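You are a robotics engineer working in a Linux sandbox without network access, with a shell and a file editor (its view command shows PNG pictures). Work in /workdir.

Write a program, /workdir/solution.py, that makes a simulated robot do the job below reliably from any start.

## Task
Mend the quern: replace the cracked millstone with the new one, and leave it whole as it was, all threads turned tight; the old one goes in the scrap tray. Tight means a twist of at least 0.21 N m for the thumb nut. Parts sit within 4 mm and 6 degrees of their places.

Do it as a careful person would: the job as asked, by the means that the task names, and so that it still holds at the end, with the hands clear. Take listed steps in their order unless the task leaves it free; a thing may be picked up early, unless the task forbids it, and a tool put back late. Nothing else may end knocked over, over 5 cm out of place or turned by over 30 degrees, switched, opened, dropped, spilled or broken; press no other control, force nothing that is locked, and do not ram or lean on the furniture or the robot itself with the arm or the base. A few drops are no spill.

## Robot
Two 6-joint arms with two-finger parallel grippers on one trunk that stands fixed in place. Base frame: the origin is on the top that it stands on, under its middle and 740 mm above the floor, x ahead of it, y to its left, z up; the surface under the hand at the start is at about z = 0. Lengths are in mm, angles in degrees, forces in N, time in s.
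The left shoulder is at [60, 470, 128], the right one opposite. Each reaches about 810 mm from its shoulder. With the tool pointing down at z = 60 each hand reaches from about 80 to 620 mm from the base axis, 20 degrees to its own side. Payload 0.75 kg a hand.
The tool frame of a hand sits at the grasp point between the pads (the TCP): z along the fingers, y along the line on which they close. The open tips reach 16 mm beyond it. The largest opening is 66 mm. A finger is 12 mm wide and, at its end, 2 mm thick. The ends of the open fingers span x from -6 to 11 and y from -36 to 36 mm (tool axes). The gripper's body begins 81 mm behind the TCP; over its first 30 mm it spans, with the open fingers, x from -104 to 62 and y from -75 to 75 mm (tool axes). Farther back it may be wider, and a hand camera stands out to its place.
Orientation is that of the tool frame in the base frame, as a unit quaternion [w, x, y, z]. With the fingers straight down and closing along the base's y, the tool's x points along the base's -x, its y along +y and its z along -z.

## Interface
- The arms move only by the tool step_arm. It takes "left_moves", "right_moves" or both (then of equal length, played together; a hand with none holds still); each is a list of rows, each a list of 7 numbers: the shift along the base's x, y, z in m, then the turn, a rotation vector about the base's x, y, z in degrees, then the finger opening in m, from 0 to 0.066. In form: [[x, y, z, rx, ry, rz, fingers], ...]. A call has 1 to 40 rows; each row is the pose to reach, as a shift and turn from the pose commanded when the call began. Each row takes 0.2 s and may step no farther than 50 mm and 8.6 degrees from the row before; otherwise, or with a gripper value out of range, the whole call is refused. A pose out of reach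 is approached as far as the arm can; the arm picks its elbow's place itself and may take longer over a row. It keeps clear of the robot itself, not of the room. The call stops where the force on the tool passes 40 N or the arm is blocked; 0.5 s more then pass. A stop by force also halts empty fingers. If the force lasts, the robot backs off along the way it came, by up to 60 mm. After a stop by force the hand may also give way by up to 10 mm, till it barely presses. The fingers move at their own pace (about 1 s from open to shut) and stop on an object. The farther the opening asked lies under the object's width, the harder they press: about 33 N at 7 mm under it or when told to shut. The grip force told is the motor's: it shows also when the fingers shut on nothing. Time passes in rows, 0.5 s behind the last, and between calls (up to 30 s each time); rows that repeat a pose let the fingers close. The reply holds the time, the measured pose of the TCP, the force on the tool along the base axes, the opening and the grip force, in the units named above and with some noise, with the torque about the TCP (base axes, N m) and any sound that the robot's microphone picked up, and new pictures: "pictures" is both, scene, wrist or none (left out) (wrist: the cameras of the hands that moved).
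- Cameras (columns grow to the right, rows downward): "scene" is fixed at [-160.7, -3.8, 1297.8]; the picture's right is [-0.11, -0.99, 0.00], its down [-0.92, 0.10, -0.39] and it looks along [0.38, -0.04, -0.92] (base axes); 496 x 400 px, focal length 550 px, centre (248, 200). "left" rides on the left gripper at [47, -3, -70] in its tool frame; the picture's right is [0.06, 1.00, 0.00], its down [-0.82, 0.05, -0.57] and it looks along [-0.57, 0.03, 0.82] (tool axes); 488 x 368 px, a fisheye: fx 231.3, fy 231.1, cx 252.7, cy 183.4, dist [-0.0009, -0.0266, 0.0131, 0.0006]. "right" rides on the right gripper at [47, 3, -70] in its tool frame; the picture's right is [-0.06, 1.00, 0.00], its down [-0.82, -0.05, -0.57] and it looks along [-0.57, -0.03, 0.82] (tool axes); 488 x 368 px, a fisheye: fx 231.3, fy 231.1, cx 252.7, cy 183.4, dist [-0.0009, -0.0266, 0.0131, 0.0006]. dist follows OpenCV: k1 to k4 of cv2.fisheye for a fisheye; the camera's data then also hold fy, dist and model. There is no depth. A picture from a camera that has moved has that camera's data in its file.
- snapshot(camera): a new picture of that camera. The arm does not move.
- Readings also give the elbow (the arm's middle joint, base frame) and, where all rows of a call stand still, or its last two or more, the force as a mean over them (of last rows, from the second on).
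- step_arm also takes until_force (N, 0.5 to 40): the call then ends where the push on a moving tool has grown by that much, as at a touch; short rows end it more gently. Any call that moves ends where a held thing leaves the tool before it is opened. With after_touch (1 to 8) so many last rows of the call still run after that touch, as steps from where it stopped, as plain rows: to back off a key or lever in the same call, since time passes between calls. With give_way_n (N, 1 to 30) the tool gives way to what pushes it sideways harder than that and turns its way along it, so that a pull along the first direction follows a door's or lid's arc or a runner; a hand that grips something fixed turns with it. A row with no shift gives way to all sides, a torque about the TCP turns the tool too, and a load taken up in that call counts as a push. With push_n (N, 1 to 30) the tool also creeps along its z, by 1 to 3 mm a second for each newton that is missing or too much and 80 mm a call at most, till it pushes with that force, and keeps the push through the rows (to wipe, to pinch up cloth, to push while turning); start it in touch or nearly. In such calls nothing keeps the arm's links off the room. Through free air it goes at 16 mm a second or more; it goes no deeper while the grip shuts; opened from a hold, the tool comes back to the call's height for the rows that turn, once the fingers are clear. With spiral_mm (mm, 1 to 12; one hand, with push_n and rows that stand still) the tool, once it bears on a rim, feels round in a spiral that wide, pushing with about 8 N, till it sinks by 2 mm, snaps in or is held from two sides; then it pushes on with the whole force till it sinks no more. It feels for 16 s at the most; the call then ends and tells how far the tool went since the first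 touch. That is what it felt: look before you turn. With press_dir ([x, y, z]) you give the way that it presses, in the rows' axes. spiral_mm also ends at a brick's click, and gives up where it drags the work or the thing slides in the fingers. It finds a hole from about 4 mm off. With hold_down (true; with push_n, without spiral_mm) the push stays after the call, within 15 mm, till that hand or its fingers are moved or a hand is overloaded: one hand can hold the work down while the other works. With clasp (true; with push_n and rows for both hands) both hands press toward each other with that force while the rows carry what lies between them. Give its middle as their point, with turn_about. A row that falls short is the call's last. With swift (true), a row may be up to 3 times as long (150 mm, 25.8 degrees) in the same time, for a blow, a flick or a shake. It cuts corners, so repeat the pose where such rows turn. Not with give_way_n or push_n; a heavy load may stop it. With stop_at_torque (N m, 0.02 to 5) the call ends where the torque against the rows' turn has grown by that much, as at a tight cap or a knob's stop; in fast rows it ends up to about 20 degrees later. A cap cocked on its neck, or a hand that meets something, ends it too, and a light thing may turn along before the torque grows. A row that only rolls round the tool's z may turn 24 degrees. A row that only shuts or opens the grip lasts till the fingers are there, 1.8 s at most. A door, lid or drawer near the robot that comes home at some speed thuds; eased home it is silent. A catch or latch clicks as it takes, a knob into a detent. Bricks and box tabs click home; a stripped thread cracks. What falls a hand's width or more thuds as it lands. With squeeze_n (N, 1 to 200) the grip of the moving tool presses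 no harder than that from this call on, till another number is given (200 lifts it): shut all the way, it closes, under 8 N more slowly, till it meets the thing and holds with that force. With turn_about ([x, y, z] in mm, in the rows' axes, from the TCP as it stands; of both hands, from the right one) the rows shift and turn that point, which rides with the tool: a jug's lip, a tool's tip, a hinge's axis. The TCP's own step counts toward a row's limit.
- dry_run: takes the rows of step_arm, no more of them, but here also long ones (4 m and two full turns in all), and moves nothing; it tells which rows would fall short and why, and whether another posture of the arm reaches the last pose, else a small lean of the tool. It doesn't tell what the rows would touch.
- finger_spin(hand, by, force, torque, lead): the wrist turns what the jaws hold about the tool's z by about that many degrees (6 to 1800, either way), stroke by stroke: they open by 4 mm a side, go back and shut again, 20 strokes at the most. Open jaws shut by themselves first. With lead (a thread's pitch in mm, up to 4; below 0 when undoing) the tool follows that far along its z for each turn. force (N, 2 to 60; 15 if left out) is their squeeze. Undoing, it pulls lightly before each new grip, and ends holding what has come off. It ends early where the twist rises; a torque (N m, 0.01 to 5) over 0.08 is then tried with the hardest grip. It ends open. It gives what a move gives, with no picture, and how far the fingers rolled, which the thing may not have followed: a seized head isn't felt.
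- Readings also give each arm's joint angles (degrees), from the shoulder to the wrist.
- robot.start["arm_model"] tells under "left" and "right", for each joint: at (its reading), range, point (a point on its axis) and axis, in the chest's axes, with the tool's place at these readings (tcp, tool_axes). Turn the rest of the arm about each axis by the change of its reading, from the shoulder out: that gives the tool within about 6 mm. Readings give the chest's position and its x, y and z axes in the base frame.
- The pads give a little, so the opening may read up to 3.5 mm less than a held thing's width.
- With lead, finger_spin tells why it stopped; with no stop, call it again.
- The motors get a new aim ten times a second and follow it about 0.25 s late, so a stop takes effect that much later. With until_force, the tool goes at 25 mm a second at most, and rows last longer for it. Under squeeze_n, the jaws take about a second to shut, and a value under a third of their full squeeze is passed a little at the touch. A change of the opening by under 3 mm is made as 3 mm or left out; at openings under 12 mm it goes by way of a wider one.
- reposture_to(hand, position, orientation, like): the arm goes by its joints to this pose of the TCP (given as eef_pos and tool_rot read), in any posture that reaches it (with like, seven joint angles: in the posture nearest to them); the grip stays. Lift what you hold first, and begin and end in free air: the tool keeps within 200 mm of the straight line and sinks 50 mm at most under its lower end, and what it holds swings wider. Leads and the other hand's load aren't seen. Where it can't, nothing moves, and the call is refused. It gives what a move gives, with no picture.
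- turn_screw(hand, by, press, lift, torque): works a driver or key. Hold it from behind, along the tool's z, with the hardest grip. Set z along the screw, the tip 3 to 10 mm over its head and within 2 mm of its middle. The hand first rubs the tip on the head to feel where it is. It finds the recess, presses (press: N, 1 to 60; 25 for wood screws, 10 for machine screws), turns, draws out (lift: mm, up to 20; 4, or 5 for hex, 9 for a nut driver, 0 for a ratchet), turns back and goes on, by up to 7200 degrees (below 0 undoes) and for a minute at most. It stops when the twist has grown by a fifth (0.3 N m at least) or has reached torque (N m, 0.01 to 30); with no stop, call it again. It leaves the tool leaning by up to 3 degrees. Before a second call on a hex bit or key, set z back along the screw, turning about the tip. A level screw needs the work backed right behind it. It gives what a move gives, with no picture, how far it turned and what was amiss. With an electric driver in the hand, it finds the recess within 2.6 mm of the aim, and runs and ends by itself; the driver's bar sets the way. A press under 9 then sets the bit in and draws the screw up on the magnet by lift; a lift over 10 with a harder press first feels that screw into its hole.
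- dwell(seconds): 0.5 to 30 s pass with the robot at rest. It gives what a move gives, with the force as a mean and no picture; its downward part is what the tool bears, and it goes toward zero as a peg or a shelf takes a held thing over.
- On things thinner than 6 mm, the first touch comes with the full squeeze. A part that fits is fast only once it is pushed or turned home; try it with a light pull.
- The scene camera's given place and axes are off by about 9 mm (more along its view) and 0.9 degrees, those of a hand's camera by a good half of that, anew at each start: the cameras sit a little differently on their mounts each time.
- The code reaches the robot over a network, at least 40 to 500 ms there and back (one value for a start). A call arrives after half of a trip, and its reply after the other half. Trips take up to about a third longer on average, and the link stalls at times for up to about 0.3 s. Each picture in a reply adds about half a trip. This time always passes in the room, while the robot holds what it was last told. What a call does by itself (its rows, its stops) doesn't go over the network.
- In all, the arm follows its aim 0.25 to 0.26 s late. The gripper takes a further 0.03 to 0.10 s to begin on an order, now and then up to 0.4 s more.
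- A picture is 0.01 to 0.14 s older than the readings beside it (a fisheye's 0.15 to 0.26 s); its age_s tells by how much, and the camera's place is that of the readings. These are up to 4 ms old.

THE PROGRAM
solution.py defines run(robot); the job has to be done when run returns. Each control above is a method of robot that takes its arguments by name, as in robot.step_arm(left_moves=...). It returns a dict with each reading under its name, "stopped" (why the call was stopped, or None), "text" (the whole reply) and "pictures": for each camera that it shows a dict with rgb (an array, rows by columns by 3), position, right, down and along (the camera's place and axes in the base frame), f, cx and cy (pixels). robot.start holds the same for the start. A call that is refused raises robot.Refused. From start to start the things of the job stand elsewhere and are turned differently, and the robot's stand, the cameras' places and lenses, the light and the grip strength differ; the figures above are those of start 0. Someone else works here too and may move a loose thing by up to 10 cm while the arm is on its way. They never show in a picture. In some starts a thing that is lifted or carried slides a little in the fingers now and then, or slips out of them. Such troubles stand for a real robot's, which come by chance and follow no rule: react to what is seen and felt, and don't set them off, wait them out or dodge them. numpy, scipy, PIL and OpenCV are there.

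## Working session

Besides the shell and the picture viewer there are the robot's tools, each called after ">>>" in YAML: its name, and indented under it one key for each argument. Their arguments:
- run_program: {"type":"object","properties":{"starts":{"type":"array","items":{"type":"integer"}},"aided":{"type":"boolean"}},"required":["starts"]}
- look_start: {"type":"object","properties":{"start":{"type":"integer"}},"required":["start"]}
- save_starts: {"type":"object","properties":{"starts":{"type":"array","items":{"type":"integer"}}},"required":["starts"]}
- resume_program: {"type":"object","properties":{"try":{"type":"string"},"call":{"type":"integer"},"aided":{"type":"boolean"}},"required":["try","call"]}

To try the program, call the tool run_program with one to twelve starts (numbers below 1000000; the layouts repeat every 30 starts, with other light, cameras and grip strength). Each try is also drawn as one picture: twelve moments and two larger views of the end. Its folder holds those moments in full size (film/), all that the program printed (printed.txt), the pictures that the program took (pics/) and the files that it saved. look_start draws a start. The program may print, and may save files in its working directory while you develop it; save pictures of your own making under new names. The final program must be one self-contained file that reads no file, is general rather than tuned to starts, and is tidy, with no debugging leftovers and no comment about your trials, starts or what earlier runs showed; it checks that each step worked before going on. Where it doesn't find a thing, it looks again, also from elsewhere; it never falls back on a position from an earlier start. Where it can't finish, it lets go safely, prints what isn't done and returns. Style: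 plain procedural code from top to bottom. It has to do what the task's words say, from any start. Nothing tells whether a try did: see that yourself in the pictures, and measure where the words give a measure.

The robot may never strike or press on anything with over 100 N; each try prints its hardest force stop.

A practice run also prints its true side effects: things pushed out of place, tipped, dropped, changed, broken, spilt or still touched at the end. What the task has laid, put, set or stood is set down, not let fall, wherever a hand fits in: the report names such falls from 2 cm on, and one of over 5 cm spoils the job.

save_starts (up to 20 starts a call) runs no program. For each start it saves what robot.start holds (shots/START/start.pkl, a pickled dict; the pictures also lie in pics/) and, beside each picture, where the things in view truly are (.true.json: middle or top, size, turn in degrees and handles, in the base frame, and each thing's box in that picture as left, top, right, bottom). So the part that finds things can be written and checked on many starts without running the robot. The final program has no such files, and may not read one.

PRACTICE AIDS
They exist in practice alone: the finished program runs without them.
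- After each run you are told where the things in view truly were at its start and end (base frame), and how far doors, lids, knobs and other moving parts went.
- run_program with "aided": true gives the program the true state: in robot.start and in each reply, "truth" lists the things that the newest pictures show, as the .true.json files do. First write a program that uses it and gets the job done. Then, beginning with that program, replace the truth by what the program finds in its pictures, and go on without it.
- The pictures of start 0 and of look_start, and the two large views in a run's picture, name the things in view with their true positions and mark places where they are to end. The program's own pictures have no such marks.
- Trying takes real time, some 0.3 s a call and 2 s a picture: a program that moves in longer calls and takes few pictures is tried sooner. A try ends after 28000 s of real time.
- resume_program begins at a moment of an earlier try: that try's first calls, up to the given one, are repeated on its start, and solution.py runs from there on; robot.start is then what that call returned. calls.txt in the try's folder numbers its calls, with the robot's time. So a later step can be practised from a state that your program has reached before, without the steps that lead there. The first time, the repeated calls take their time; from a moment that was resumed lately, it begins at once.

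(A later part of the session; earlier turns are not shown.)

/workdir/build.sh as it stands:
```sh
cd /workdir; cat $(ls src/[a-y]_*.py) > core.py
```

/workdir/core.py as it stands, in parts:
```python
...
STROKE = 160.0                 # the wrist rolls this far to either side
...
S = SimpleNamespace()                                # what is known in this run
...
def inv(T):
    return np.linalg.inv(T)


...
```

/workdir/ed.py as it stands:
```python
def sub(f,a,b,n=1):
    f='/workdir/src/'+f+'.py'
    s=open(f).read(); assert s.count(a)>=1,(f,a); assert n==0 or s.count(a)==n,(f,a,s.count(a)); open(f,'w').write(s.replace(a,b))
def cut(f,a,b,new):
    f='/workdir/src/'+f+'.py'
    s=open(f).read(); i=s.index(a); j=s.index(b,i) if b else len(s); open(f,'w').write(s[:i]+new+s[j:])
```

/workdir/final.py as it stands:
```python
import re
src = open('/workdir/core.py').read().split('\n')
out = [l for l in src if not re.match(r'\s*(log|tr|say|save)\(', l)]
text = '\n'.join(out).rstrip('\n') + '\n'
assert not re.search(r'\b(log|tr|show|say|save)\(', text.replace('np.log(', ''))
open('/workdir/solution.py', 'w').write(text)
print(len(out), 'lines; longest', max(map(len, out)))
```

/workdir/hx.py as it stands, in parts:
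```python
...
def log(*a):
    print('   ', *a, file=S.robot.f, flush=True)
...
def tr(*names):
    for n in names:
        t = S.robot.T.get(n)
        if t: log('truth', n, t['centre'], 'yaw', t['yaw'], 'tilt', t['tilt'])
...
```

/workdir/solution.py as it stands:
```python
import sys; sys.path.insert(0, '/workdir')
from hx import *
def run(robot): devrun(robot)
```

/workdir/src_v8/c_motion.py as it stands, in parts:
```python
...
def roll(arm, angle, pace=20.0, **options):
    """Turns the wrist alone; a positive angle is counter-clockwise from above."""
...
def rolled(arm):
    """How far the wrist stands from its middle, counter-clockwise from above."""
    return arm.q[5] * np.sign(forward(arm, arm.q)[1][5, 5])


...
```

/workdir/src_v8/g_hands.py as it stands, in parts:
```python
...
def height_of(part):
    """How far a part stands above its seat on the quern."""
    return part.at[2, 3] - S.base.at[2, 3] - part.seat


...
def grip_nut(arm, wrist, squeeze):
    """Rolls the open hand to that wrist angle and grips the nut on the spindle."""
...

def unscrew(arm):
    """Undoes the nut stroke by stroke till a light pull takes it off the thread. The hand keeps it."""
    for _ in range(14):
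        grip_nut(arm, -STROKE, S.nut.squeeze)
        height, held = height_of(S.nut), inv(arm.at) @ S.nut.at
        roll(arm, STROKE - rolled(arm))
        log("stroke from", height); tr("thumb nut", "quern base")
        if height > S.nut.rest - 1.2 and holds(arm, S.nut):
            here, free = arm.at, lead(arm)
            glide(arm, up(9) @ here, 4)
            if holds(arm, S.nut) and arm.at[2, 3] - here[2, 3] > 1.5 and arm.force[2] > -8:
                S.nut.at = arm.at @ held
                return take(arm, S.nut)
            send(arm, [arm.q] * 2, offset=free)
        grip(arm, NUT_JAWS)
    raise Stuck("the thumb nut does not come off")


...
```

>>> run_program:
  starts: [120,121,126,127]

```text
start 120: the program ran to its end; ended at 981 s after 567 calls; force stops 0; side effects: none; picture: runs/096_start120/film.png
truly, at the start (base frame, mm): quern base middle [317.0, -12.0, 75.0], turned -48.0 degrees; millstone middle [303.0, 202.0, 40.0], turned 93.0 degrees; quern crank middle [312.0, -6.0, 140.0], turned -48.0 degrees; thumb nut middle [311.0, -5.0, 130.0], turned -48.0 degrees; cracked millstone middle [311.0, -5.0, 94.0], turned -48.0 degrees; scrap top [244.0, -213.0, 15.0], turned -88.0 degrees; scrap tray middle [244.0, -213.0, 22.0], turned -88.0 degrees; quern board middle [308.0, -18.0, 6.0], turned -88.0 degrees; quern leaflet middle [645.0, -22.0, 133.0], turned -77.0 degrees
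truly, at the end (base frame, mm): quern base middle [316.0, -11.0, 75.0], turned -48.0 degrees; millstone middle [309.0, -4.0, 94.0], turned -48.0 degrees; quern crank middle [311.0, -6.0, 139.0], turned -49.0 degrees; thumb nut middle [310.0, -4.0, 130.0], turned -174.0 degrees; cracked millstone middle [245.0, -220.0, 44.0], turned 167.0 degrees; scrap top [244.0, -213.0, 15.0], turned -88.0 degrees; scrap tray middle [244.0, -213.0, 22.0], turned -88.0 degrees
CHECKPOINT 0 74
CHECKPOINT 1 204
CHECKPOINT 2 242
CHECKPOINT 3 289
CHECKPOINT 4 345
CHECKPOINT 5 396
CHECKPOINT 6 562
mended
calls 567 real 1945 cpu 50

start 121: the program ran to its end; ended at 1269 s after 730 calls; force stops 0; side effects: none; picture: runs/096_start121/film.png
truly, at the start (base frame, mm): quern base middle [320.0, 42.0, 75.0], turned -73.0 degrees; millstone middle [151.0, 163.0, 40.0], turned 151.0 degrees; quern crank middle [318.0, 49.0, 140.0], turned -73.0 degrees; thumb nut middle [317.0, 52.0, 130.0], turned -73.0 degrees; cracked millstone middle [317.0, 52.0, 94.0], turned -73.0 degrees; scrap top [209.0, -151.0, 15.0], turned -94.0 degrees; scrap tray middle [209.0, -151.0, 22.0], turned -94.0 degrees; quern board middle [293.0, 36.0, 6.0], turned -94.0 degrees; quern leaflet middle [655.0, 30.0, 133.0], turned -87.0 degrees
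truly, at the end (base frame, mm): quern base middle [323.0, 64.0, 75.0], turned -55.0 degrees; millstone middle [317.0, 72.0, 94.0], turned -55.0 degrees; quern crank middle [318.0, 70.0, 139.0], turned -56.0 degrees; thumb nut middle [317.0, 72.0, 130.0], turned 49.0 degrees; cracked millstone middle [205.0, -152.0, 44.0], turned 145.0 degrees; scrap top [209.0, -151.0, 15.0], turned -94.0 degrees; scrap tray middle [209.0, -151.0, 22.0], turned -94.0 degrees
CHECKPOINT 0 73
The thumb nut slipped out of the fingers; looking for it.
CHECKPOINT fall163 163
The thumb nut slipped out of the fingers; looking for it.
CHECKPOINT fall195 195
CHECKPOINT 1 274
The crank slipped out of the fingers; looking for it.
CHECKPOINT fall298 298
The crank slipped out of the fingers; looking for it.
CHECKPOINT fall336 336
CHECKPOINT 2 411
CHECKPOINT 3 458
CHECKPOINT 4 520
CHECKPOINT 5 566
CHECKPOINT 6 725
mended
calls 730 real 2431 cpu 163

start 126: the program ran to its end; ended at 831 s after 560 calls; force stops 0; side effects: none; picture: runs/096_start126/film.png
truly, at the start (base frame, mm): quern base middle [243.0, 43.0, 75.0], turned -102.0 degrees; millstone middle [187.0, 289.0, 40.0], turned -146.0 degrees; quern crank middle [245.0, 50.0, 140.0], turned -102.0 degrees; thumb nut middle [245.0, 52.0, 130.0], turned -102.0 degrees; cracked millstone middle [245.0, 52.0, 94.0], turned -102.0 degrees; scrap top [226.0, -149.0, 15.0], turned -83.0 degrees; quern board middle [272.0, 51.0, 6.0], turned -83.0 degrees; scrap tray middle [226.0, -149.0, 22.0], turned -83.0 degrees; quern leaflet middle [615.0, -10.0, 133.0], turned -90.0 degrees
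truly, at the end (base frame, mm): quern base middle [243.0, 44.0, 75.0], turned -101.0 degrees; millstone middle [245.0, 54.0, 94.0], turned -102.0 degrees; quern crank middle [244.0, 52.0, 139.0], turned -102.0 degrees; thumb nut middle [245.0, 54.0, 130.0], turned 150.0 degrees; cracked millstone middle [221.0, -149.0, 44.0], turned -99.0 degrees; scrap top [226.0, -149.0, 15.0], turned -83.0 degrees; scrap tray middle [226.0, -149.0, 22.0], turned -83.0 degrees
CHECKPOINT 0 71
CHECKPOINT 1 193
CHECKPOINT 2 237
CHECKPOINT 3 288
CHECKPOINT 4 342
CHECKPOINT 5 387
CHECKPOINT 6 555
mended
calls 560 real 1760 cpu 44

start 127: the program ran to its end; ended at 810 s after 508 calls; force stops 0; side effects: none; picture: runs/096_start127/film.png
truly, at the start (base frame, mm): quern base middle [312.0, 50.0, 75.0], turned -93.0 degrees; millstone middle [158.0, 163.0, 40.0], turned -91.0 degrees; quern crank middle [313.0, 57.0, 140.0], turned -93.0 degrees; thumb nut middle [313.0, 59.0, 130.0], turned -93.0 degrees; cracked millstone middle [313.0, 59.0, 94.0], turned -93.0 degrees; scrap top [205.0, -114.0, 15.0], turned -96.0 degrees; scrap tray middle [205.0, -114.0, 22.0], turned -96.0 degrees; quern board middle [293.0, 71.0, 6.0], turned -96.0 degrees; quern leaflet middle [625.0, -18.0, 133.0], turned -79.0 degrees
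truly, at the end (base frame, mm): quern base middle [311.0, 50.0, 75.0], turned -93.0 degrees; millstone middle [311.0, 60.0, 94.0], turned -93.0 degrees; quern crank middle [311.0, 57.0, 139.0], turned -93.0 degrees; thumb nut middle [312.0, 59.0, 130.0], turned 138.0 degrees; cracked millstone middle [207.0, -118.0, 44.0], turned -64.0 degrees; scrap top [204.0, -113.0, 15.0], turned -96.0 degrees; scrap tray middle [204.0, -113.0, 22.0], turned -96.0 degrees; quern board middle [293.0, 72.0, 6.0], turned -96.0 degrees
CHECKPOINT 0 73
CHECKPOINT 1 186
CHECKPOINT 2 222
CHECKPOINT 3 269
CHECKPOINT 4 325
The crank slipped out of the fingers; looking for it.
CHECKPOINT fall344 344
CHECKPOINT 5 348
CHECKPOINT 6 503
mended
calls 508 real 1715 cpu 51
```

```bash
cd /workdir; for r in runs/09[0-26]_*; do echo $r $(stat -c '%w %y' $r/calls.txt | cut -c12-19,48-55) $(stat -c '%y' $r/log.txt | cut -c12-19) $(tail -1 $r/log.txt); done; grep -n "quern seen\|CHECKPOINT\|fetched\|set_right\|tip at\|STOPPED" runs/096_start121/log.txt | cut -c1-200 | awk '!/quern seen/ || NR%3==0' | head -70
```

```text
runs/090_start100 08:17:1300:00:00 08:16:44 calls 543 real 1190 cpu 57
runs/090_start96 08:13:2200:00:00 08:12:47 calls 529 real 952 cpu 42
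runs/090_start97 08:12:4200:00:00 08:12:06 calls 521 real 914 cpu 40
runs/090_start98 08:14:1400:00:00 08:13:40 calls 530 real 981 cpu 48
runs/090_start99 08:15:2300:00:00 08:14:51 calls 583 real 1077 cpu 47
runs/091_start101 09:04:0500:00:00 09:03:27 calls 532 real 1911 cpu 83
runs/091_start102 08:56:44 thumb nut seen 0.69 [ 394.3 -257.8 11.1] yaw 57.9 tilt 0.3 change [ 0.3 0.2 0.4 0. -0. 0. ]
runs/091_start103 08:56:44 thumb nut seen 0.82 [415.7 156. 8.3] yaw 104.8 tilt 0.1 change [ 0.2 -0.6 -0.3 -0. -0. 0. ]
runs/091_start104 08:56:44 cracked millstone seen 0.91 [ 273.7 -152.8 16.7] yaw -38.0 tilt 0.4 change [-0.5 -0.5 -0.1 0.2 -0.1 -0. ]
runs/091_start105 09:03:4400:00:00 09:03:01 calls 527 real 1852 cpu 94
runs/091_start106 09:05:0500:00:00 09:04:26 calls 535 real 1935 cpu 90
runs/091_start107 09:07:1800:00:00 09:06:40 calls 594 real 2075 cpu 90
runs/091_start108 09:07:4500:00:00 09:07:07 calls 626 real 2054 cpu 114
runs/091_start109 08:46:58 353 dwell t=646.0 seconds=0.5
runs/091_start124 08:46:58 381 dwell t=584.1 seconds=0.5
runs/092_start100 09:39:4400:00:00 09:38:57 calls 552 real 1669 cpu 55
runs/092_start102 09:37:4700:00:00 09:36:56 calls 630 real 1546 cpu 59
runs/092_start107 09:37:2700:00:00 09:36:37 calls 554 real 1488 cpu 48
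runs/092_start109 09:36:2700:00:00 09:35:40 calls 482 real 1475 cpu 152
runs/092_start124 09:39:2100:00:00 09:38:35 calls 417 real 1645 cpu 336
runs/096_start120 11:37:2300:00:00 11:36:28 calls 567 real 1945 cpu 50
runs/096_start121 11:45:4700:00:00 11:44:32 calls 730 real 2431 cpu 163
runs/096_start126 11:34:1100:00:00 11:33:20 calls 560 real 1760 cpu 44
runs/096_start127 11:33:3400:00:00 11:32:37 calls 508 real 1715 cpu 51
77:    CHECKPOINT 0 73
94:    quern seen 0.87 [318.9  53.   10.4] yaw -72.9 tilt 0.2
137:    quern seen 0.80 [318.7  52.9  10.7] yaw -72.8 tilt 0.0
179:    quern seen 0.83 [318.9  53.   10.7] yaw -72.8 tilt 0.0
191:163 step_arm t=311.6  l rows=2 at=[319.   53.2 198.9] tilt=[0.3 0.1] j7=160.3 F=[2.1, -2.9, 1.9] T=[0.11, 0.08, -0.02] w=0.0/0.9 STOPPED stopped in row 2 (left hand): the held thing left the tool;
192:    CHECKPOINT fall163 163
199:    quern seen 0.85 [319.1  52.9  10.9] yaw -72.8 tilt 0.0
201:    fetched thumb nut [319.6  52.6 131.2] yaw -72.8 tilt 0.3 True
212:178 step_arm t=347.2  l rows=9 at=[335.2  66.2 151.5] tilt=[ 1.4 -0. ] j7=-80.9 F=[-0.3, 1.1, 0.1] T=[0.0, 0.05, 0.01] w=3.0/0.0 STOPPED stopped in row 6 (left hand): the held thing left the tool;
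236:    CHECKPOINT fall195 195
245:    fetched thumb nut [319.6  54.  131.3] yaw -71.8 tilt 0.3 True
254:    quern seen 0.84 [319.3  54.8  10.8] yaw -71.7 tilt 0.0
262:214 step_arm t=414.7  l rows=8 at=[334.3  57.8 155.4] tilt=[-1.1 -1.8] j7=0.5 F=[1.4, -3.7, -0.1] T=[-0.06, -0.05, 0.0] w=0.0/3.3 STOPPED stopped in row 8 (left hand): the held thing left the tool
271:    quern seen 0.21 [320.2  53.8  11.1] yaw -71.4 tilt 0.0
290:235 step_arm t=443.5  l rows=8 at=[301.9  63.  151.6] tilt=[-0.7  0.6] j7=109.8 F=[1.3, -2.0, 1.6] T=[0.09, 0.07, 0.03] w=0.0/26.1 STOPPED stopped in row 6 (left hand): the held thing left the too
340:    CHECKPOINT 1 274
361:    quern seen 0.84 [319.7  73.8  10.9] yaw -54.7 tilt 0.1
371:298 step_arm t=534.3  l rows=14 at=[314.5 206.  187.5] tilt=[-0.8 -1.5] j7=30.5 F=[0.3, 0.0, 0.2] T=[0.01, 0.07, -0.01] w=0.0/25.4 STOPPED stopped in row 11 (left hand): the held thing left the to
372:    CHECKPOINT fall298 298
389:    fetched crank [312.1 201.6  11.6] yaw -7.7 tilt 1.1 False
418:336 step_arm t=654.6  l rows=5 at=[387.9 190.8  79.9] tilt=[-1.6  0.9] j7=-81.9 F=[1.2, -0.9, -1.8] T=[-0.1, -0.11, 0.0] w=0.0/25.5 STOPPED stopped in row 4 (left hand): the held thing left the to
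419:    CHECKPOINT fall336 336
428:    fetched crank [312.1 202.9  11.6] yaw -7.7 tilt 0.7 False
511:    CHECKPOINT 2 411
524:    quern seen 0.88 [319.8  74.2   9.7] yaw -54.7 tilt 0.1
573:    CHECKPOINT 3 458
610:    quern seen 0.71 [319.9  74.2  10.9] yaw -54.3 tilt 0.0
649:    quern seen 0.77 [319.4  72.8  10.5] yaw -54.5 tilt 0.0
657:    CHECKPOINT 4 520
686:    quern seen 0.93 [319.1  72.9  10.7] yaw -54.8 tilt 0.0
716:    quern seen 0.82 [319.1  72.9  10.7] yaw -54.9 tilt 0.1
725:    CHECKPOINT 5 566
757:    quern seen 0.93 [319.1  72.7  10.9] yaw -54.7 tilt 0.0
781:    quern seen 0.95 [319.   72.9  10.8] yaw -54.7 tilt 0.0
825:    quern seen 0.84 [319.   73.1  10.7] yaw -54.6 tilt 0.0
853:    quern seen 0.83 [319.1  73.2  10.9] yaw -54.5 tilt 0.0
902:    quern seen 0.87 [319.1  73.1  10.8] yaw -54.6 tilt 0.0
912:713 step_arm t=1244.6 stop_at_torque=0.15 l rows=32 at=[318.6  72.2 141.2] tilt=[-0.1  0.3] j7=-95.9 F=[1.3, -2.3, 3.9] T=[-0.03, 0.06, -0.19] w=28.9/33.3 STOPPED stopped in row 20 (left hand): th
926:    quern seen 0.86 [319.1  72.8  11. ] yaw -54.5 tilt 0.1
928:    CHECKPOINT 6 725stat: cannot statx 'runs/091_start102/calls.txt': No such file or directory
stat: cannot statx 'runs/091_start103/calls.txt': No such file or directory
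stat: cannot statx 'runs/091_start104/calls.txt': No such file or directory
stat: cannot statx 'runs/091_start109/calls.txt': No such file or directory
stat: cannot statx 'runs/091_start124/calls.txt': No such file or directory
```

View /workdir/runs/096_start121/film.png

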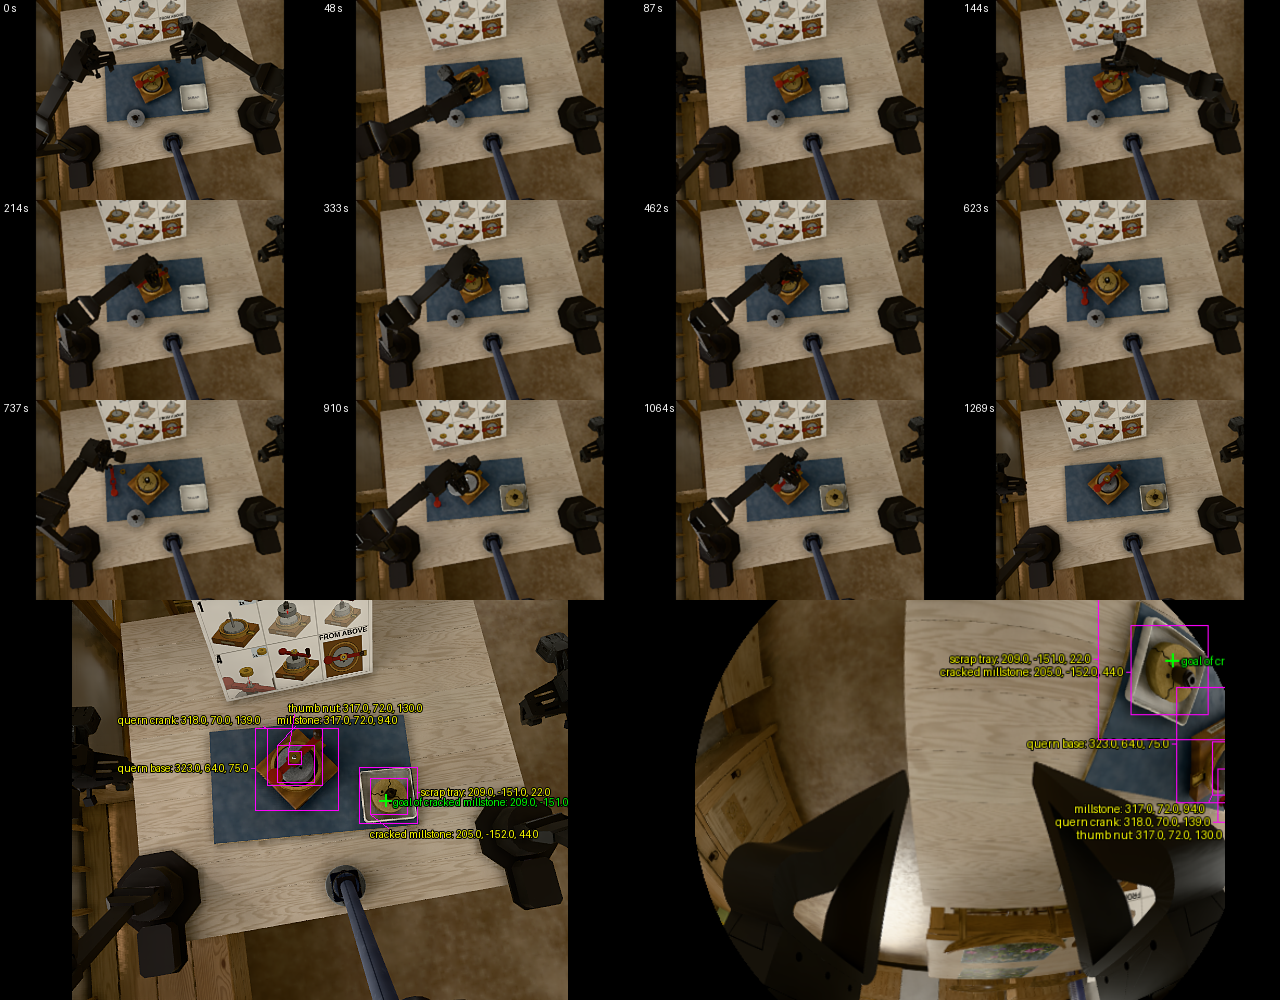

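```bash
cd /workdir; sed -n 183,330p runs/096_start121/log.txt | grep -v "dwell\|snapshot" | cut -c1-250
```

```text
157 step_arm t=303.8  l rows=8 at=[319.   53.5 150.7] tilt=[0.2 0. ] j7=159.9 F=[-1.4, 1.7, 0.0] T=[-0.03, -0.09, 0.01] w=29.1/19.0
    stroke from 7.308533065049261
158 step_arm t=305.3  l rows=4 at=[318.6  53.8 159.2] tilt=[0.3 0.1] j7=160.1 F=[-0.1, -1.0, -1.6] T=[0.02, 0.08, 0.03] w=29.1/19.2
159 step_arm t=306.7  l rows=3 at=[318.8  53.7 168.9] tilt=[0.5 0.1] j7=160.2 F=[-0.4, 0.2, -2.8] T=[-0.15, 0.01, -0.03] w=29.1/18.8
160 step_arm t=308.2  l rows=4 at=[318.8  53.4 185.3] tilt=[ 0.1 -0. ] j7=160.2 F=[-0.7, 0.8, -2.1] T=[-0.07, -0.12, -0.01] w=29.1/19.1
    thumb nut seen 0.95 [318.8  53.2 166.8] yaw -113.0 tilt 0.2 change [-0.  -0.1  0.6 -0.  -0.   0. ]
163 step_arm t=311.6  l rows=2 at=[319.   53.2 198.9] tilt=[0.3 0.1] j7=160.3 F=[2.1, -2.9, 1.9] T=[0.11, 0.08, -0.02] w=0.0/0.9 STOPPED stopped in row 2 (left hand): the held thing left the tool; the commanded pose is now the measured one
    CHECKPOINT fall163 163
164 step_arm t=313.3 squeeze_n=200 l rows=2 at=[319.   53.2 198.8] tilt=[0.3 0.1] j7=160.2 F=[2.7, -3.0, 2.1] T=[0.07, 0.04, -0.01] w=52.2/0.0
165 step_arm t=314.6  l rows=3 at=[318.9  53.9 232.7] tilt=[-0.2 -0.1] j7=160.2 F=[-3.7, 4.6, -2.5] T=[-0.12, -0.06, 0.0] w=52.2/0.0
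166 step_arm t=318.9  l rows=18 at=[317.3  53.2 228.7] tilt=[-0.2  0.7] j7=57.3 F=[1.2, -1.0, -0.7] T=[-0.06, -0.11, 0.02] w=52.2/0.0
167 step_arm t=322.1  l rows=12 at=[320.4  53.8 222.7] tilt=[ 0.3 -0.2] j7=-2.9 F=[2.2, -4.2, 1.9] T=[0.09, 0.11, -0.02] w=52.2/0.0
    quern seen 0.85 [319.1  52.9  10.9] yaw -72.8 tilt 0.0
    likeliest [('0.83', '[319.6  52.6 131.2] yaw -72.8 tilt 0.3'), ('0.58', '[320.5  51.4 125.6] yaw 5.5 tilt 0.5'), ('0.87', '[321.7  50.4 133.4] yaw -135.0 tilt 21.7'), ('0.65', '[323.7  51.5 135.2] yaw -108.2 tilt 30.0'), ('0.69', '[271.8  43.1  7
    fetched thumb nut [319.6  52.6 131.2] yaw -72.8 tilt 0.3 True
170 step_arm t=332.6  l rows=8 at=[319.   53.  218.1] tilt=[ 0.3 -1.1] j7=-160.1 F=[3.8, -7.6, 2.5] T=[0.12, 0.0, 0.0] w=44.3/0.0
171 step_arm t=336.3  l rows=15 at=[317.5  55.7 194.1] tilt=[-0.5 -1.2] j7=-160.4 F=[4.6, -6.1, 1.3] T=[0.1, 0.04, -0.01] w=44.3/0.1
172 step_arm t=339.1  l rows=10 at=[316.8  56.8 161.4] tilt=[-0.4 -0.5] j7=-159.9 F=[1.0, -2.8, 1.3] T=[0.12, 0.03, 0.03] w=44.3/0.0
173 step_arm t=340.6  l rows=4 at=[318.   55.2 152.1] tilt=[0.4 0.2] j7=-160.2 F=[-2.2, 3.8, -1.0] T=[0.13, 0.04, 0.01] w=44.3/0.0
174 step_arm t=341.7  l rows=2 at=[319.   53.  151.8] tilt=[-0.2 -0.2] j7=-160.2 F=[-2.5, 3.8, -0.4] T=[0.12, 0.02, 0.02] w=44.3/0.1
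    quern seen 0.83 [318.9  53.   10.7] yaw -72.8 tilt 0.0
    thumb nut seen 0.91 [319.1  53.2 131.7] yaw -72.8 tilt 0.0 change [ 0.2  0.2  0.7 -0.  -0.   0. ]
177 step_arm t=345.3 squeeze_n=20 l rows=2 at=[319.9  52.6 151.3] tilt=[-0.3  0.1] j7=-160.4 F=[-2.7, 5.2, -0.5] T=[-0.04, -0.1, 0.0] w=28.5/18.0
178 step_arm t=347.2  l rows=9 at=[335.2  66.2 151.5] tilt=[ 1.4 -0. ] j7=-80.9 F=[-0.3, 1.1, 0.1] T=[0.0, 0.05, 0.01] w=3.0/0.0 STOPPED stopped in row 6 (left hand): the held thing left the tool; the commanded pose is now the measured one
    stroke from 8.739821404214311
179 step_arm t=349.1 squeeze_n=200 l rows=2 at=[334.4  65.6 151.7] tilt=[ 1.4 -0. ] j7=-81.0 F=[-1.3, 1.2, 0.0] T=[0.04, 0.02, -0.01] w=43.7/0.1
180 step_arm t=350.5  l rows=3 at=[334.2  65.1 195.7] tilt=[ 0.9 -0.2] j7=-81.4 F=[-2.4, 4.9, -2.2] T=[-0.06, -0.11, -0.01] w=43.7/0.0
181 step_arm t=354.0  l rows=14 at=[317.   52.3 199.3] tilt=[ 0.7 -0.8] j7=-2.9 F=[-2.1, 3.4, -1.2] T=[-0.13, -0.02, 0.02] w=43.7/0.1
182 step_arm t=355.3  l rows=3 at=[317.7  51.7 175.8] tilt=[ 0.3 -0. ] j7=-3.1 F=[3.9, -6.8, 2.0] T=[0.14, 0.01, 0.01] w=43.7/0.0
183 reposture_to t=356.3 hand=left l rows=0 at=[319.   53.8 169.6] tilt=[0.3 0.8] j7=-3.2 F=[3.9, -5.4, 1.5] T=[0.13, 0.02, -0.02] w=43.7/0.0
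    quern seen 0.90 [319.4  54.2  10.8] yaw -71.8 tilt 0.0
    thumb nut seen 0.89 [319.9  54.  131.6] yaw -71.8 tilt 0.0 change [ 0.5 -0.1 -0.2  0.   0.  -0. ]
186 step_arm t=360.2  l rows=8 at=[319.3  54.2 169.2] tilt=[0.1 1.1] j7=-159.5 F=[2.7, -4.6, -0.6] T=[0.01, 0.06, -0.01] w=43.7/0.1
187 step_arm t=362.0  l rows=5 at=[319.8  54.3 154.6] tilt=[0.  0.3] j7=-159.5 F=[3.9, -5.8, 0.6] T=[0.09, 0.11, -0.02] w=43.7/0.0
188 step_arm t=363.1  l rows=2 at=[319.4  54.  153.1] tilt=[0.  0.3] j7=-159.4 F=[3.1, -5.7, 1.2] T=[0.13, 0.14, -0.02] w=43.7/0.1
    quern seen 0.84 [319.   54.4  10.8] yaw -71.7 tilt 0.0
    thumb nut seen 0.91 [319.3  54.6 131.3] yaw -71.7 tilt 0.0 change [ 0.3  0.2 -0.3 -0.  -0.   0. ]
191 step_arm t=366.6 squeeze_n=20 l rows=2 at=[319.3  54.8 152.4] tilt=[0.1 0.2] j7=-159.4 F=[3.6, -6.5, 0.3] T=[0.08, 0.06, -0.03] w=28.7/18.0
192 step_arm t=369.0  l rows=8 at=[319.6  54.4 152.9] tilt=[-0.  -0.2] j7=-0.0 F=[3.1, -3.0, 0.6] T=[0.03, -0.05, 0.0] w=28.5/17.5
193 step_arm t=371.4  l rows=8 at=[319.2  54.6 153.3] tilt=[ 0.1 -0.2] j7=160.0 F=[0.2, -1.2, -0.1] T=[-0.09, -0.09, 0.03] w=28.5/17.7
    stroke from 8.262835496301207
194 step_arm t=372.9  l rows=4 at=[318.7  55.4 158.7] tilt=[0.2 0. ] j7=160.1 F=[0.1, -1.0, -2.6] T=[-0.06, -0.09, 0.0] w=28.5/17.8
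195 step_arm t=374.3  l rows=3 at=[318.4  56.1 169.7] tilt=[-0.  -0.1] j7=160.2 F=[0.7, -0.6, -3.5] T=[-0.08, -0.11, 0.0] w=23.4/0.1
    CHECKPOINT fall195 195
196 step_arm t=375.8 squeeze_n=200 l rows=2 at=[318.2  56.1 170.6] tilt=[-0.  -0.1] j7=160.2 F=[0.6, -1.7, -1.8] T=[-0.1, -0.12, -0.01] w=51.7/0.1
197 step_arm t=377.1  l rows=3 at=[318.3  56.3 204.2] tilt=[-0.2 -0.2] j7=160.1 F=[-3.2, 3.9, -1.3] T=[-0.08, -0.06, -0.02] w=51.7/0.1
198 step_arm t=381.5  l rows=18 at=[317.9  54.9 216. ] tilt=[-0.  -0.2] j7=57.4 F=[-3.3, 4.9, -2.2] T=[-0.11, -0.09, 0.04] w=51.7/0.2
199 step_arm t=384.6  l rows=12 at=[319.   53.3 219.2] tilt=[-0.3 -0.1] j7=-3.0 F=[0.5, -1.2, 1.9] T=[0.08, 0.07, 0.01] w=51.7/0.0
    quern seen 0.87 [319.2  54.2  10.9] yaw -71.8 tilt 0.0
    likeliest [('0.86', '[319.6  54.  131.3] yaw -71.8 tilt 0.3'), ('0.66', '[320.6  52.8 125.6] yaw -6.1 tilt 0.5'), ('0.86', '[321.7  54.2 134.1] yaw -91.7 tilt 17.2'), ('0.60', '[323.6  54.5 136.6] yaw -93.1 tilt 31.0'), ('0.68', '[273.5  42.   80
    fetched thumb nut [319.6  54.  131.3] yaw -71.8 tilt 0.3 True
202 step_arm t=395.5  l rows=8 at=[319.4  54.  219.9] tilt=[-0.1  0.1] j7=-159.6 F=[-3.8, 5.3, -2.6] T=[-0.08, -0.07, 0.0] w=43.7/0.0
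203 step_arm t=399.2  l rows=15 at=[318.   55.4 193.3] tilt=[-0.1  0.1] j7=-160.3 F=[4.5, -6.6, 2.3] T=[0.14, 0.04, 0.02] w=43.7/0.2
204 step_arm t=402.0  l rows=10 at=[317.8  55.4 157.9] tilt=[-0.1  0.2] j7=-159.9 F=[3.5, -6.2, 1.2] T=[0.05, 0.05, 0.0] w=43.7/0.1
205 step_arm t=403.3  l rows=3 at=[318.9  55.8 149.7] tilt=[0.6 0. ] j7=-159.4 F=[-1.6, 3.8, -1.0] T=[-0.17, 0.0, 0.0] w=43.7/0.1
206 step_arm t=404.4  l rows=2 at=[319.2  54.7 149.7] tilt=[0.4 0. ] j7=-159.5 F=[-0.5, 1.5, 0.0] T=[0.08, 0.08, 0.0] w=43.7/0.0
207 step_arm t=405.6  l rows=2 at=[319.8  54.2 151.1] tilt=[-0.2  0.2] j7=-159.6 F=[2.4, -2.5, -0.1] T=[0.06, 0.05, -0.01] w=43.7/0.0
    quern seen 0.84 [319.3  54.8  10.8] yaw -71.7 tilt 0.0
    thumb nut seen 0.86 [319.5  54.8 131.6] yaw -71.7 tilt 0.0 change [ 0.2  0.1  0.4 -0.  -0.   0. ]
210 step_arm t=408.3  l rows=2 at=[319.6  55.  151.4] tilt=[-0.2  0. ] j7=-159.7 F=[4.1, -7.1, 1.2] T=[0.07, 0.09, -0.01] w=43.7/0.1
    quern seen 0.88 [319.2  54.4  10.7] yaw -71.8 tilt 0.0
    thumb nut seen 0.94 [319.4  54.6 131.7] yaw -71.8 tilt 0.0 change [ 0.2  0.2  0.3 -0.  -0.  -0. ]
213 step_arm t=411.7 squeeze_n=20 l rows=2 at=[319.1  54.6 151.8] tilt=[-0.2 -0.1] j7=-159.4 F=[2.8, -6.9, 0.3] T=[0.09, 0.15, -0.08] w=29.1/18.9
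214 step_arm t=414.7  l rows=8 at=[334.3  57.8 155.4] tilt=[-1.1 -1.8] j7=0.5 F=[1.4, -3.7, -0.1] T=[-0.06, -0.05, 0.0] w=0.0/3.3 STOPPED stopped in row 8 (left hand): the held thing left the tool; the commanded pose is now the measured one
    stroke from 8.833102604583914
215 step_arm t=416.4 squeeze_n=200 l rows=2 at=[333.8  59.1 155.4] tilt=[-0.8 -1.6] j7=0.6 F=[0.3, -0.6, 0.0] T=[-0.12, -0.05, 0.01] w=43.5/0.1
216 step_arm t=417.7  l rows=3 at=[333.6  59.9 195. ] tilt=[-0.8 -1.7] j7=0.6 F=[-1.8, 3.3, -2.5] T=[-0.11, -0.04, 0.0] w=43.5/0.0
217 step_arm t=418.8  l rows=2 at=[319.3  54.7 196.9] tilt=[-0.2 -0.1] j7=-2.9 F=[-3.0, 4.7, -2.9] T=[-0.09, -0.11, 0.01] w=43.5/0.1
218 step_arm t=420.0  l rows=2 at=[319.9  53.6 182.1] tilt=[-0.2 -0.1] j7=-3.0 F=[0.6, -1.2, 2.2] T=[0.15, 0.0, -0.01] w=43.5/0.0
219 reposture_to t=420.9 hand=left l rows=0 at=[320.4  52.5 178.9] tilt=[-0.4 -0.4] j7=-3.1 F=[0.3, -1.2, 3.1] T=[0.15, 0.06, 0.04] w=43.5/0.0
    quern seen 0.21 [320.2  53.8  11.1] yaw -71.4 tilt 0.0
    thumb nut seen 0.90 [320.2  77.1 131.8] yaw -57.9 tilt 0.0 change [ 0.3 -0.1 -0.3  0.   0.  -0. ]
222 step_arm t=424.4  l rows=2 at=[320.8  51.9 190.2] tilt=[-0.2  0. ] j7=-3.1 F=[-3.5, 5.4, -1.8] T=[-0.09, -0.1, 0.04] w=43.5/0.1
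223 step_arm t=425.7  l rows=3 at=[320.5  76.3 192.1] tilt=[0.4 0.4] j7=-3.3 F=[3.2, -6.3, 2.2] T=[0.07, 0.1, -0.04] w=43.5/0.1
224 step_arm t=426.8  l rows=2 at=[319.8  77.3 177.9] tilt=[-0.2  0. ] j7=-3.0 F=[4.0, -5.7, 0.3] T=[0.05, 0.12, -0.02] w=43.5/0.1
225 reposture_to t=427.7 hand=left l rows=0 at=[319.8  77.4 178. ] tilt=[-0.2  0. ] j7=-3.0 F=[3.4, -5.0, 1.7] T=[0.09, 0.07, -0.02] w=43.5/0.0
    quern seen 0.93 [319.6  77.1  11. ] yaw -57.9 tilt 0.0
    thumb nut seen 0.92 [320.1  77.  132. ] yaw -57.9 tilt 0.0 change [ 0.4 -0.1  0.2  0.   0.  -0. ]
228 step_arm t=431.6  l rows=8 at=[320.4  78.  177.7] tilt=[-0.2 -0.2] j7=-159.7 F=[1.9, -2.8, 0.8] T=[0.03, 0.08, 0.03] w=43.5/0.0
229 step_arm t=433.8  l rows=7 at=[319.6  78.5 157.3] tilt=[ 0.  -0.1] j7=-159.9 F=[0.4, 0.1, 2.3] T=[0.09, 0.03, 0.03] w=43.5/0.0
230 step_arm t=435.1  l rows=3 at=[319.4  77.6 153.5] tilt=[-0.   0.1] j7=-159.6 F=[0.2, -0.5, 1.8] T=[0.13, 0.04, -0.05] w=43.5/0.2
    quern seen 0.85 [319.3  77.1  10.8] yaw -57.9 tilt 0.0
    thumb nut seen 0.95 [319.6  77.5 131.7] yaw -57.9 tilt 0.0 change [ 0.3  0.4 -0.1  0.  -0.  -0. ]
233 step_arm t=438.5 squeeze_n=20 l rows=2 at=[319.5  77.5 151.5] tilt=[0.2 0.1] j7=-159.5 F=[-2.8, 4.0, 1.1] T=[-0.11, -0.03, 0.02] w=28.9/18.5
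234 step_arm t=440.8  l rows=8 at=[320.4  77.4 150.9] tilt=[0.4 0.1] j7=-1.6 F=[-0.8, 3.5, -0.1] T=[-0.15, -0.08, -0.28] w=28.7/17.1
235 step_arm t=443.5  l rows=8 at=[301.9  63.  151.6] tilt=[-0.7  0.6] j7=109.8 F=[1.3, -2.0, 1.6] T=[0.09, 0.07, 0.03] w=0.0/26.1 STOPPED stopped in row 6 (left hand): the held thing left the tool; the commanded pose is now the measured one
    stroke from 8.632375815020225
236 step_arm t=445.2 squeeze_n=200 l rows=2 at=[301.7  62.6 151.4] tilt=[-0.9  0.7] j7=109.7 F=[1.5, -1.8, 0.9] T=[0.05, 0.11, 0.01] w=44.1/0.0
237 step_arm t=446.5  l rows=3 at=[301.9  62.8 198. ] tilt=[-1.2  0.5] j7=109.8 F=[-0.6, -0.1, -2.0] T=[-0.09, -0.02, -0.01] w=44.1/0.1
238 step_arm t=451.3  l rows=20 at=[319.3  79.2 202.2] tilt=[-0.4  0.3] j7=-3.1 F=[0.7, -0.5, -0.7] T=[-0.04, 0.03, 0.0] w=44.1/0.0
239 step_arm t=452.7  l rows=3 at=[321.6  78.8 177.2] tilt=[0.1 0. ] j7=-3.3 F=[1.2, -0.3, 2.1] T=[0.07, 0.07, -0.02] w=44.1/0.1
240 reposture_to t=453.6 hand=left l rows=0 at=[321.5  79.1 171.6] tilt=[ 0.5 -0.5] j7=-2.9 F=[0.9, -1.8, 1.3] T=[0.09, 0.1, -0.01] w=44.1/0.0
    quern seen 0.89 [319.8  73.8  11. ] yaw -54.6 tilt 0.0
    thumb nut seen 0.86 [320.1  73.6 131.6] yaw -54.6 tilt 0.0 change [ 0.4 -0.2 -0.2  0.   0.  -0. ]
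243 step_arm t=457.5  l rows=8 at=[321.5  79.1 168.1] tilt=[ 0.5 -0.4] j7=-160.0 F=[1.0, -1.1, 0.4] T=[0.1, 0.07, 0.02] w=44.1/0.0
244 step_arm t=459.2  l rows=5 at=[320.2  75.5 156.2] tilt=[ 0.5 -0.2] j7=-159.5 F=[0.3, 0.3, 1.6] T=[0.14, 0.06, -0.02] w=44.1/0.1
245 step_arm t=460.4  l rows=2 at=[319.9  73.9 151.3] tilt=[-0.  -0.3] j7=-159.8 F=[0.2, -0.9, 2.0] T=[0.15, 0.06, -0.02] w=44.1/0.1
    quern seen 0.89 [319.3  73.9  10.8] yaw -54.8 tilt 0.0
    thumb nut seen 0.95 [319.3  74.2 131.6] yaw -54.8 tilt 0.0 change [ 0.1  0.3  0.1 -0.  -0.  -0. ]
248 step_arm t=463.9 squeeze_n=20 l rows=2 at=[320.   73.6 150.6] tilt=[-0.3  0.1] j7=-160.1 F=[0.3, -0.2, 3.7] T=[0.03, 0.03, -0.05] w=28.7/17.6
249 step_arm t=466.4  l rows=9 at=[320.   73.9 150.7] tilt=[-0.4  0.1] j7=-0.4 F=[-1.9, 3.0, 0.1] T=[-0.14, -0.02, 0.02] w=28.7/17.7
250 step_arm t=469.0  l rows=9 at=[319.6  74.  150.6] tilt=[-0.3  0.1] j7=159.8 F=[-2.0, 2.9, 0.2] T=[-0.07, -0.01, 0.0] w=28.7/17.7
    stroke from 8.617398073769479
251 step_arm t=470.6  l rows=4 at=[319.5  74.6 153.6] tilt=[0.  0.2] j7=160.3 F=[3.0, -4.5, -3.8] T=[-0.16, -0.07, -0.03] w=28.5/17.2
252 step_arm t=471.9  l rows=3 at=[318.7  75.7 164.7] tilt=[0.3 0.4] j7=160.3 F=[1.0, -1.3, -3.1] T=[-0.12, -0.08, 0.0] w=28.5/17.6
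253 step_arm t=473.4  l rows=4 at=[319.7  74.3 182.6] tilt=[-0.1  0.1] j7=160.4 F=[-0.4, 0.1, -2.7] T=[-0.11, -0.02, -0.01] w=28.5/17.5
    thumb nut seen 0.97 [319.7  74.8 164.5] yaw -94.4 tilt 0.1 change [ 0.  -0.3  0.4  0.   0.   0. ]
256 step_arm t=476.2  l rows=2 at=[320.2  73.7 202. ] tilt=[-0.6 -0.2] j7=160.3 F=[-2.4, 3.8, -2.4] T=[-0.1, -0.05, -0.01] w=28.5/17.5
257 step_arm t=480.5  l rows=18 at=[377.7 149.5 201.7] tilt=[-0.1 -0.4] j7=62.1 F=[4.3, -3.7, 1.3] T=[0.02, 0.13, -0.02] w=28.5/17.9
258 step_arm t=483.9  l rows=13 at=[416.8 201.1 200.4] tilt=[ 0.1 -0.3] j7=-4.7 F=[3.7, -2.5, 0.0] T=[0.01, -0.05, 0.01] w=28.5/17.2
259 step_arm t=486.4  l rows=9 at=[415.4 200.5  89.8] tilt=[ 0.3 -0.2] j7=-4.6 F=[0.2, 0.5, 1.4] T=[0.04, 0.09, 0.03] w=28.5/17.5
    thumb nut seen 0.82 [416.2 199.9  69.6] yaw 119.9 tilt 0.1 change [ 0.5 -0.3 -1.2  0.   0.  -0. ]
262 step_arm t=489.8  l rows=5 at=[415.2 200.9  68.5] tilt=[0.2 0.2] j7=-4.9 F=[1.0, -0.8, 1.0] T=[0.13, 0.03, -0.03] w=28.5/17.7
263 step_arm t=491.5  l rows=5 at=[415.2 201.2  46.9] tilt=[0.5 0.4] j7=-4.2 F=[-0.3, 0.2, 0.5] T=[0.04, 0.14, 0.04] w=28.5/17.7
264 step_arm t=492.8  l rows=3 at=[414.4 201.4  36.6] tilt=[ 0.5 -0.2] j7=-4.2 F=[1.0, 0.2, 1.2] T=[0.01, 0.13, 0.01] w=28.5/17.7
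265 step_arm t=493.9  l rows=2 at=[413.4 201.9  31.1] tilt=[ 0.5 -0. ] j7=-4.7 F=[0.0, -0.1, 0.8] T=[0.1, 0.07, -0.02] w=28.5/17.7
266 step_arm t=495.1  l rows=2 at=[413.2 201.4  28.1] tilt=[0.4 0.1] j7=-4.7 F=[-2.3, 1.9, 4.2] T=[0.06, 0.12, -0.05] w=28.5/17.9
267 step_arm t=496.2  l rows=2 at=[414.7 200.6  28. ] tilt=[ 0.3 -0.1] j7=-4.3 F=[-6.3, 5.1, 12.7] T=[0.04, 0.2, -0.07] w=28.5/17.4
```

```bash
cd /workdir; cat > e4.py <<'E'
from ed import *
cut('g_hands','def unscrew(arm):','        log("stroke from", height); tr("thumb nut", "quern base")\n        if height > S.nut.rest','''def unscrew(arm):
    """Undoes the nut stroke by stroke till a light pull takes it off the thread. The hand keeps it.

    A nut that has fallen back onto the spindle is pulled at once."""
    for stroke in range(14):
        loose = stroke == 0 and height_of(S.nut) > S.nut.rest - 1.2
        grip_nut(arm, 0 if loose else -STROKE, S.nut.squeeze)
        height, held = height_of(S.nut), inv(arm.at) @ S.nut.at
        if not loose:
            roll(arm, STROKE - rolled(arm))
''')
E
python3 e4.py; sh build.sh; python3 final.py; awk 'length>120{print FILENAME":"FNR": "$0}' src/*.py | grep -v "log("
cat > unused.py <<'E'
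import ast,re
src=open('solution.py').read(); t=ast.parse(src)
for f in ast.walk(t):
    if isinstance(f,ast.FunctionDef):
        st={n.id for n in ast.walk(f) if isinstance(n,ast.Name) and isinstance(n.ctx,ast.Store)}|{a.arg for a in f.args.args}
        ld={n.id for n in ast.walk(f) if isinstance(n,ast.Name) and isinstance(n.ctx,ast.Load)}
        if st-ld-{'_'}: print('unused in',f.name,st-ld-{'_'})
names=[n.name for n in t.body if isinstance(n,(ast.FunctionDef,ast.ClassDef))]+[x.id for n in t.body if isinstance(n,ast.Assign) for x in ast.walk(n) if isinstance(x,ast.Name) and isinstance(x.ctx,ast.Store)]
for n in names:
    if len(re.findall(r'\b'+n+r'\b',src))<2: print('never used',n)
import builtins,symtable
g=set(names)|{'np','cv2','suppress','product','SimpleNamespace'}|set(dir(builtins))
def walk(s):
    for y in s.get_symbols():
        if y.is_global() and y.get_name() not in g: print('undefined',s.get_name(),y.get_name())
    for c in s.get_children(): walk(c)
walk(symtable.symtable(src,'s','exec'))
E
python3 unused.py
```

```text
1883 lines; longest 129
src/a_head.py:58: LOOKOUTS = [(250, 330), (170, 250), (330, 170), (220, 110)]     # where a hand looks for a lost part: x and y to its side
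src/c_motion.py:60:     """Moves the tool straight to T, leaning only if it must, and aiming anew after each stretch. Returns the last reply."""
src/d_vision.py:189:             errors = [np.concatenate([misfit(view.lens, inv(view.at) @ T @ step(v), p) for view, p in zip(views, pairs)])
src/d_vision.py:254:         return sum(maps[k][v:v + 2 * SLIDE + 1:2, u:u + 2 * SLIDE + 1:2] for k, (u, v) in zip(layers, corners)) / len(pixels)
src/d_vision.py:262:     sight = view.at[:3, :3] @ ray(view.lens, project(view.lens, put(inv(view.at), middle)) + 2 * np.array([column, row]) - SLIDE)
src/e_calib.py:19:         change = -np.linalg.solve(J.T @ (J * weight[:, None]) + np.diag(spread ** -2), J.T @ (weight * error) + x / spread ** 2)
src/e_calib.py:67:     return [np.mean((abs(misfit(view.lens, inv(view.at) @ S.base.at, p)) < 1) & (p[3] > 0.2)) for view, p in zip(views, pairs)]
src/f_parts.py:56:                         tumbles=[(roll, 0, 0) for roll in (-116, -92, 92, 116)] + [(0, pitch, 0) for pitch in (-20, 20, -168.6)],
src/f_parts.py:64:     S.tray = make_part("scrap tray", TRAY, circle(0, 0, 54, 4, 12)[0], [(0.02, -0.1, 0.12, 0.15)], 90, wobble=0.3, tumbles=[])
src/f_parts.py:273:             upright.append(search(view, part, [S.base.at @ up(part.seat + z) for z in (0, 4, 8)], [2] * 6, screens(part)))
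src/g_hands.py:72:         options = [(hold_of(part, site, side * lean), 30 * (side < 0) + 20 * (part is S.crank and abs(yaw_of(site)) > 1))
src/g_hands.py:87:     return min((place @ spin(angle) for angle in angles), key=lambda at: awkwardness(arm, arm.load, inv(arm.held), [at]))
src/g_hands.py:108:         lifted, turned = [up(z) @ part.at for z in (-8, -4, 4, 8)], [part.at @ spin(a) for a in range(8, part.period, 8)]
src/g_hands.py:416:     part.at = up(part.rest) @ seat_of(part) if part is not S.new else pose(seat_of(part)[:3, 3], (0, 0, yaw_of(part.at)))
src/h_job.py:38:     """Attitudes from which the held part tips upright when it is let go; the upturned crank first tips onto its side."""
src/h_job.py:65:     """Takes up a part that lies askew, with the arm and the grasp that suit best, and tips it upright on a free place."""
unused in finger_pairs {'arm'}
unused in turn_stone {'normals', 'found', 'P'}
unused in score {'normals', 'found', 'P'}
```

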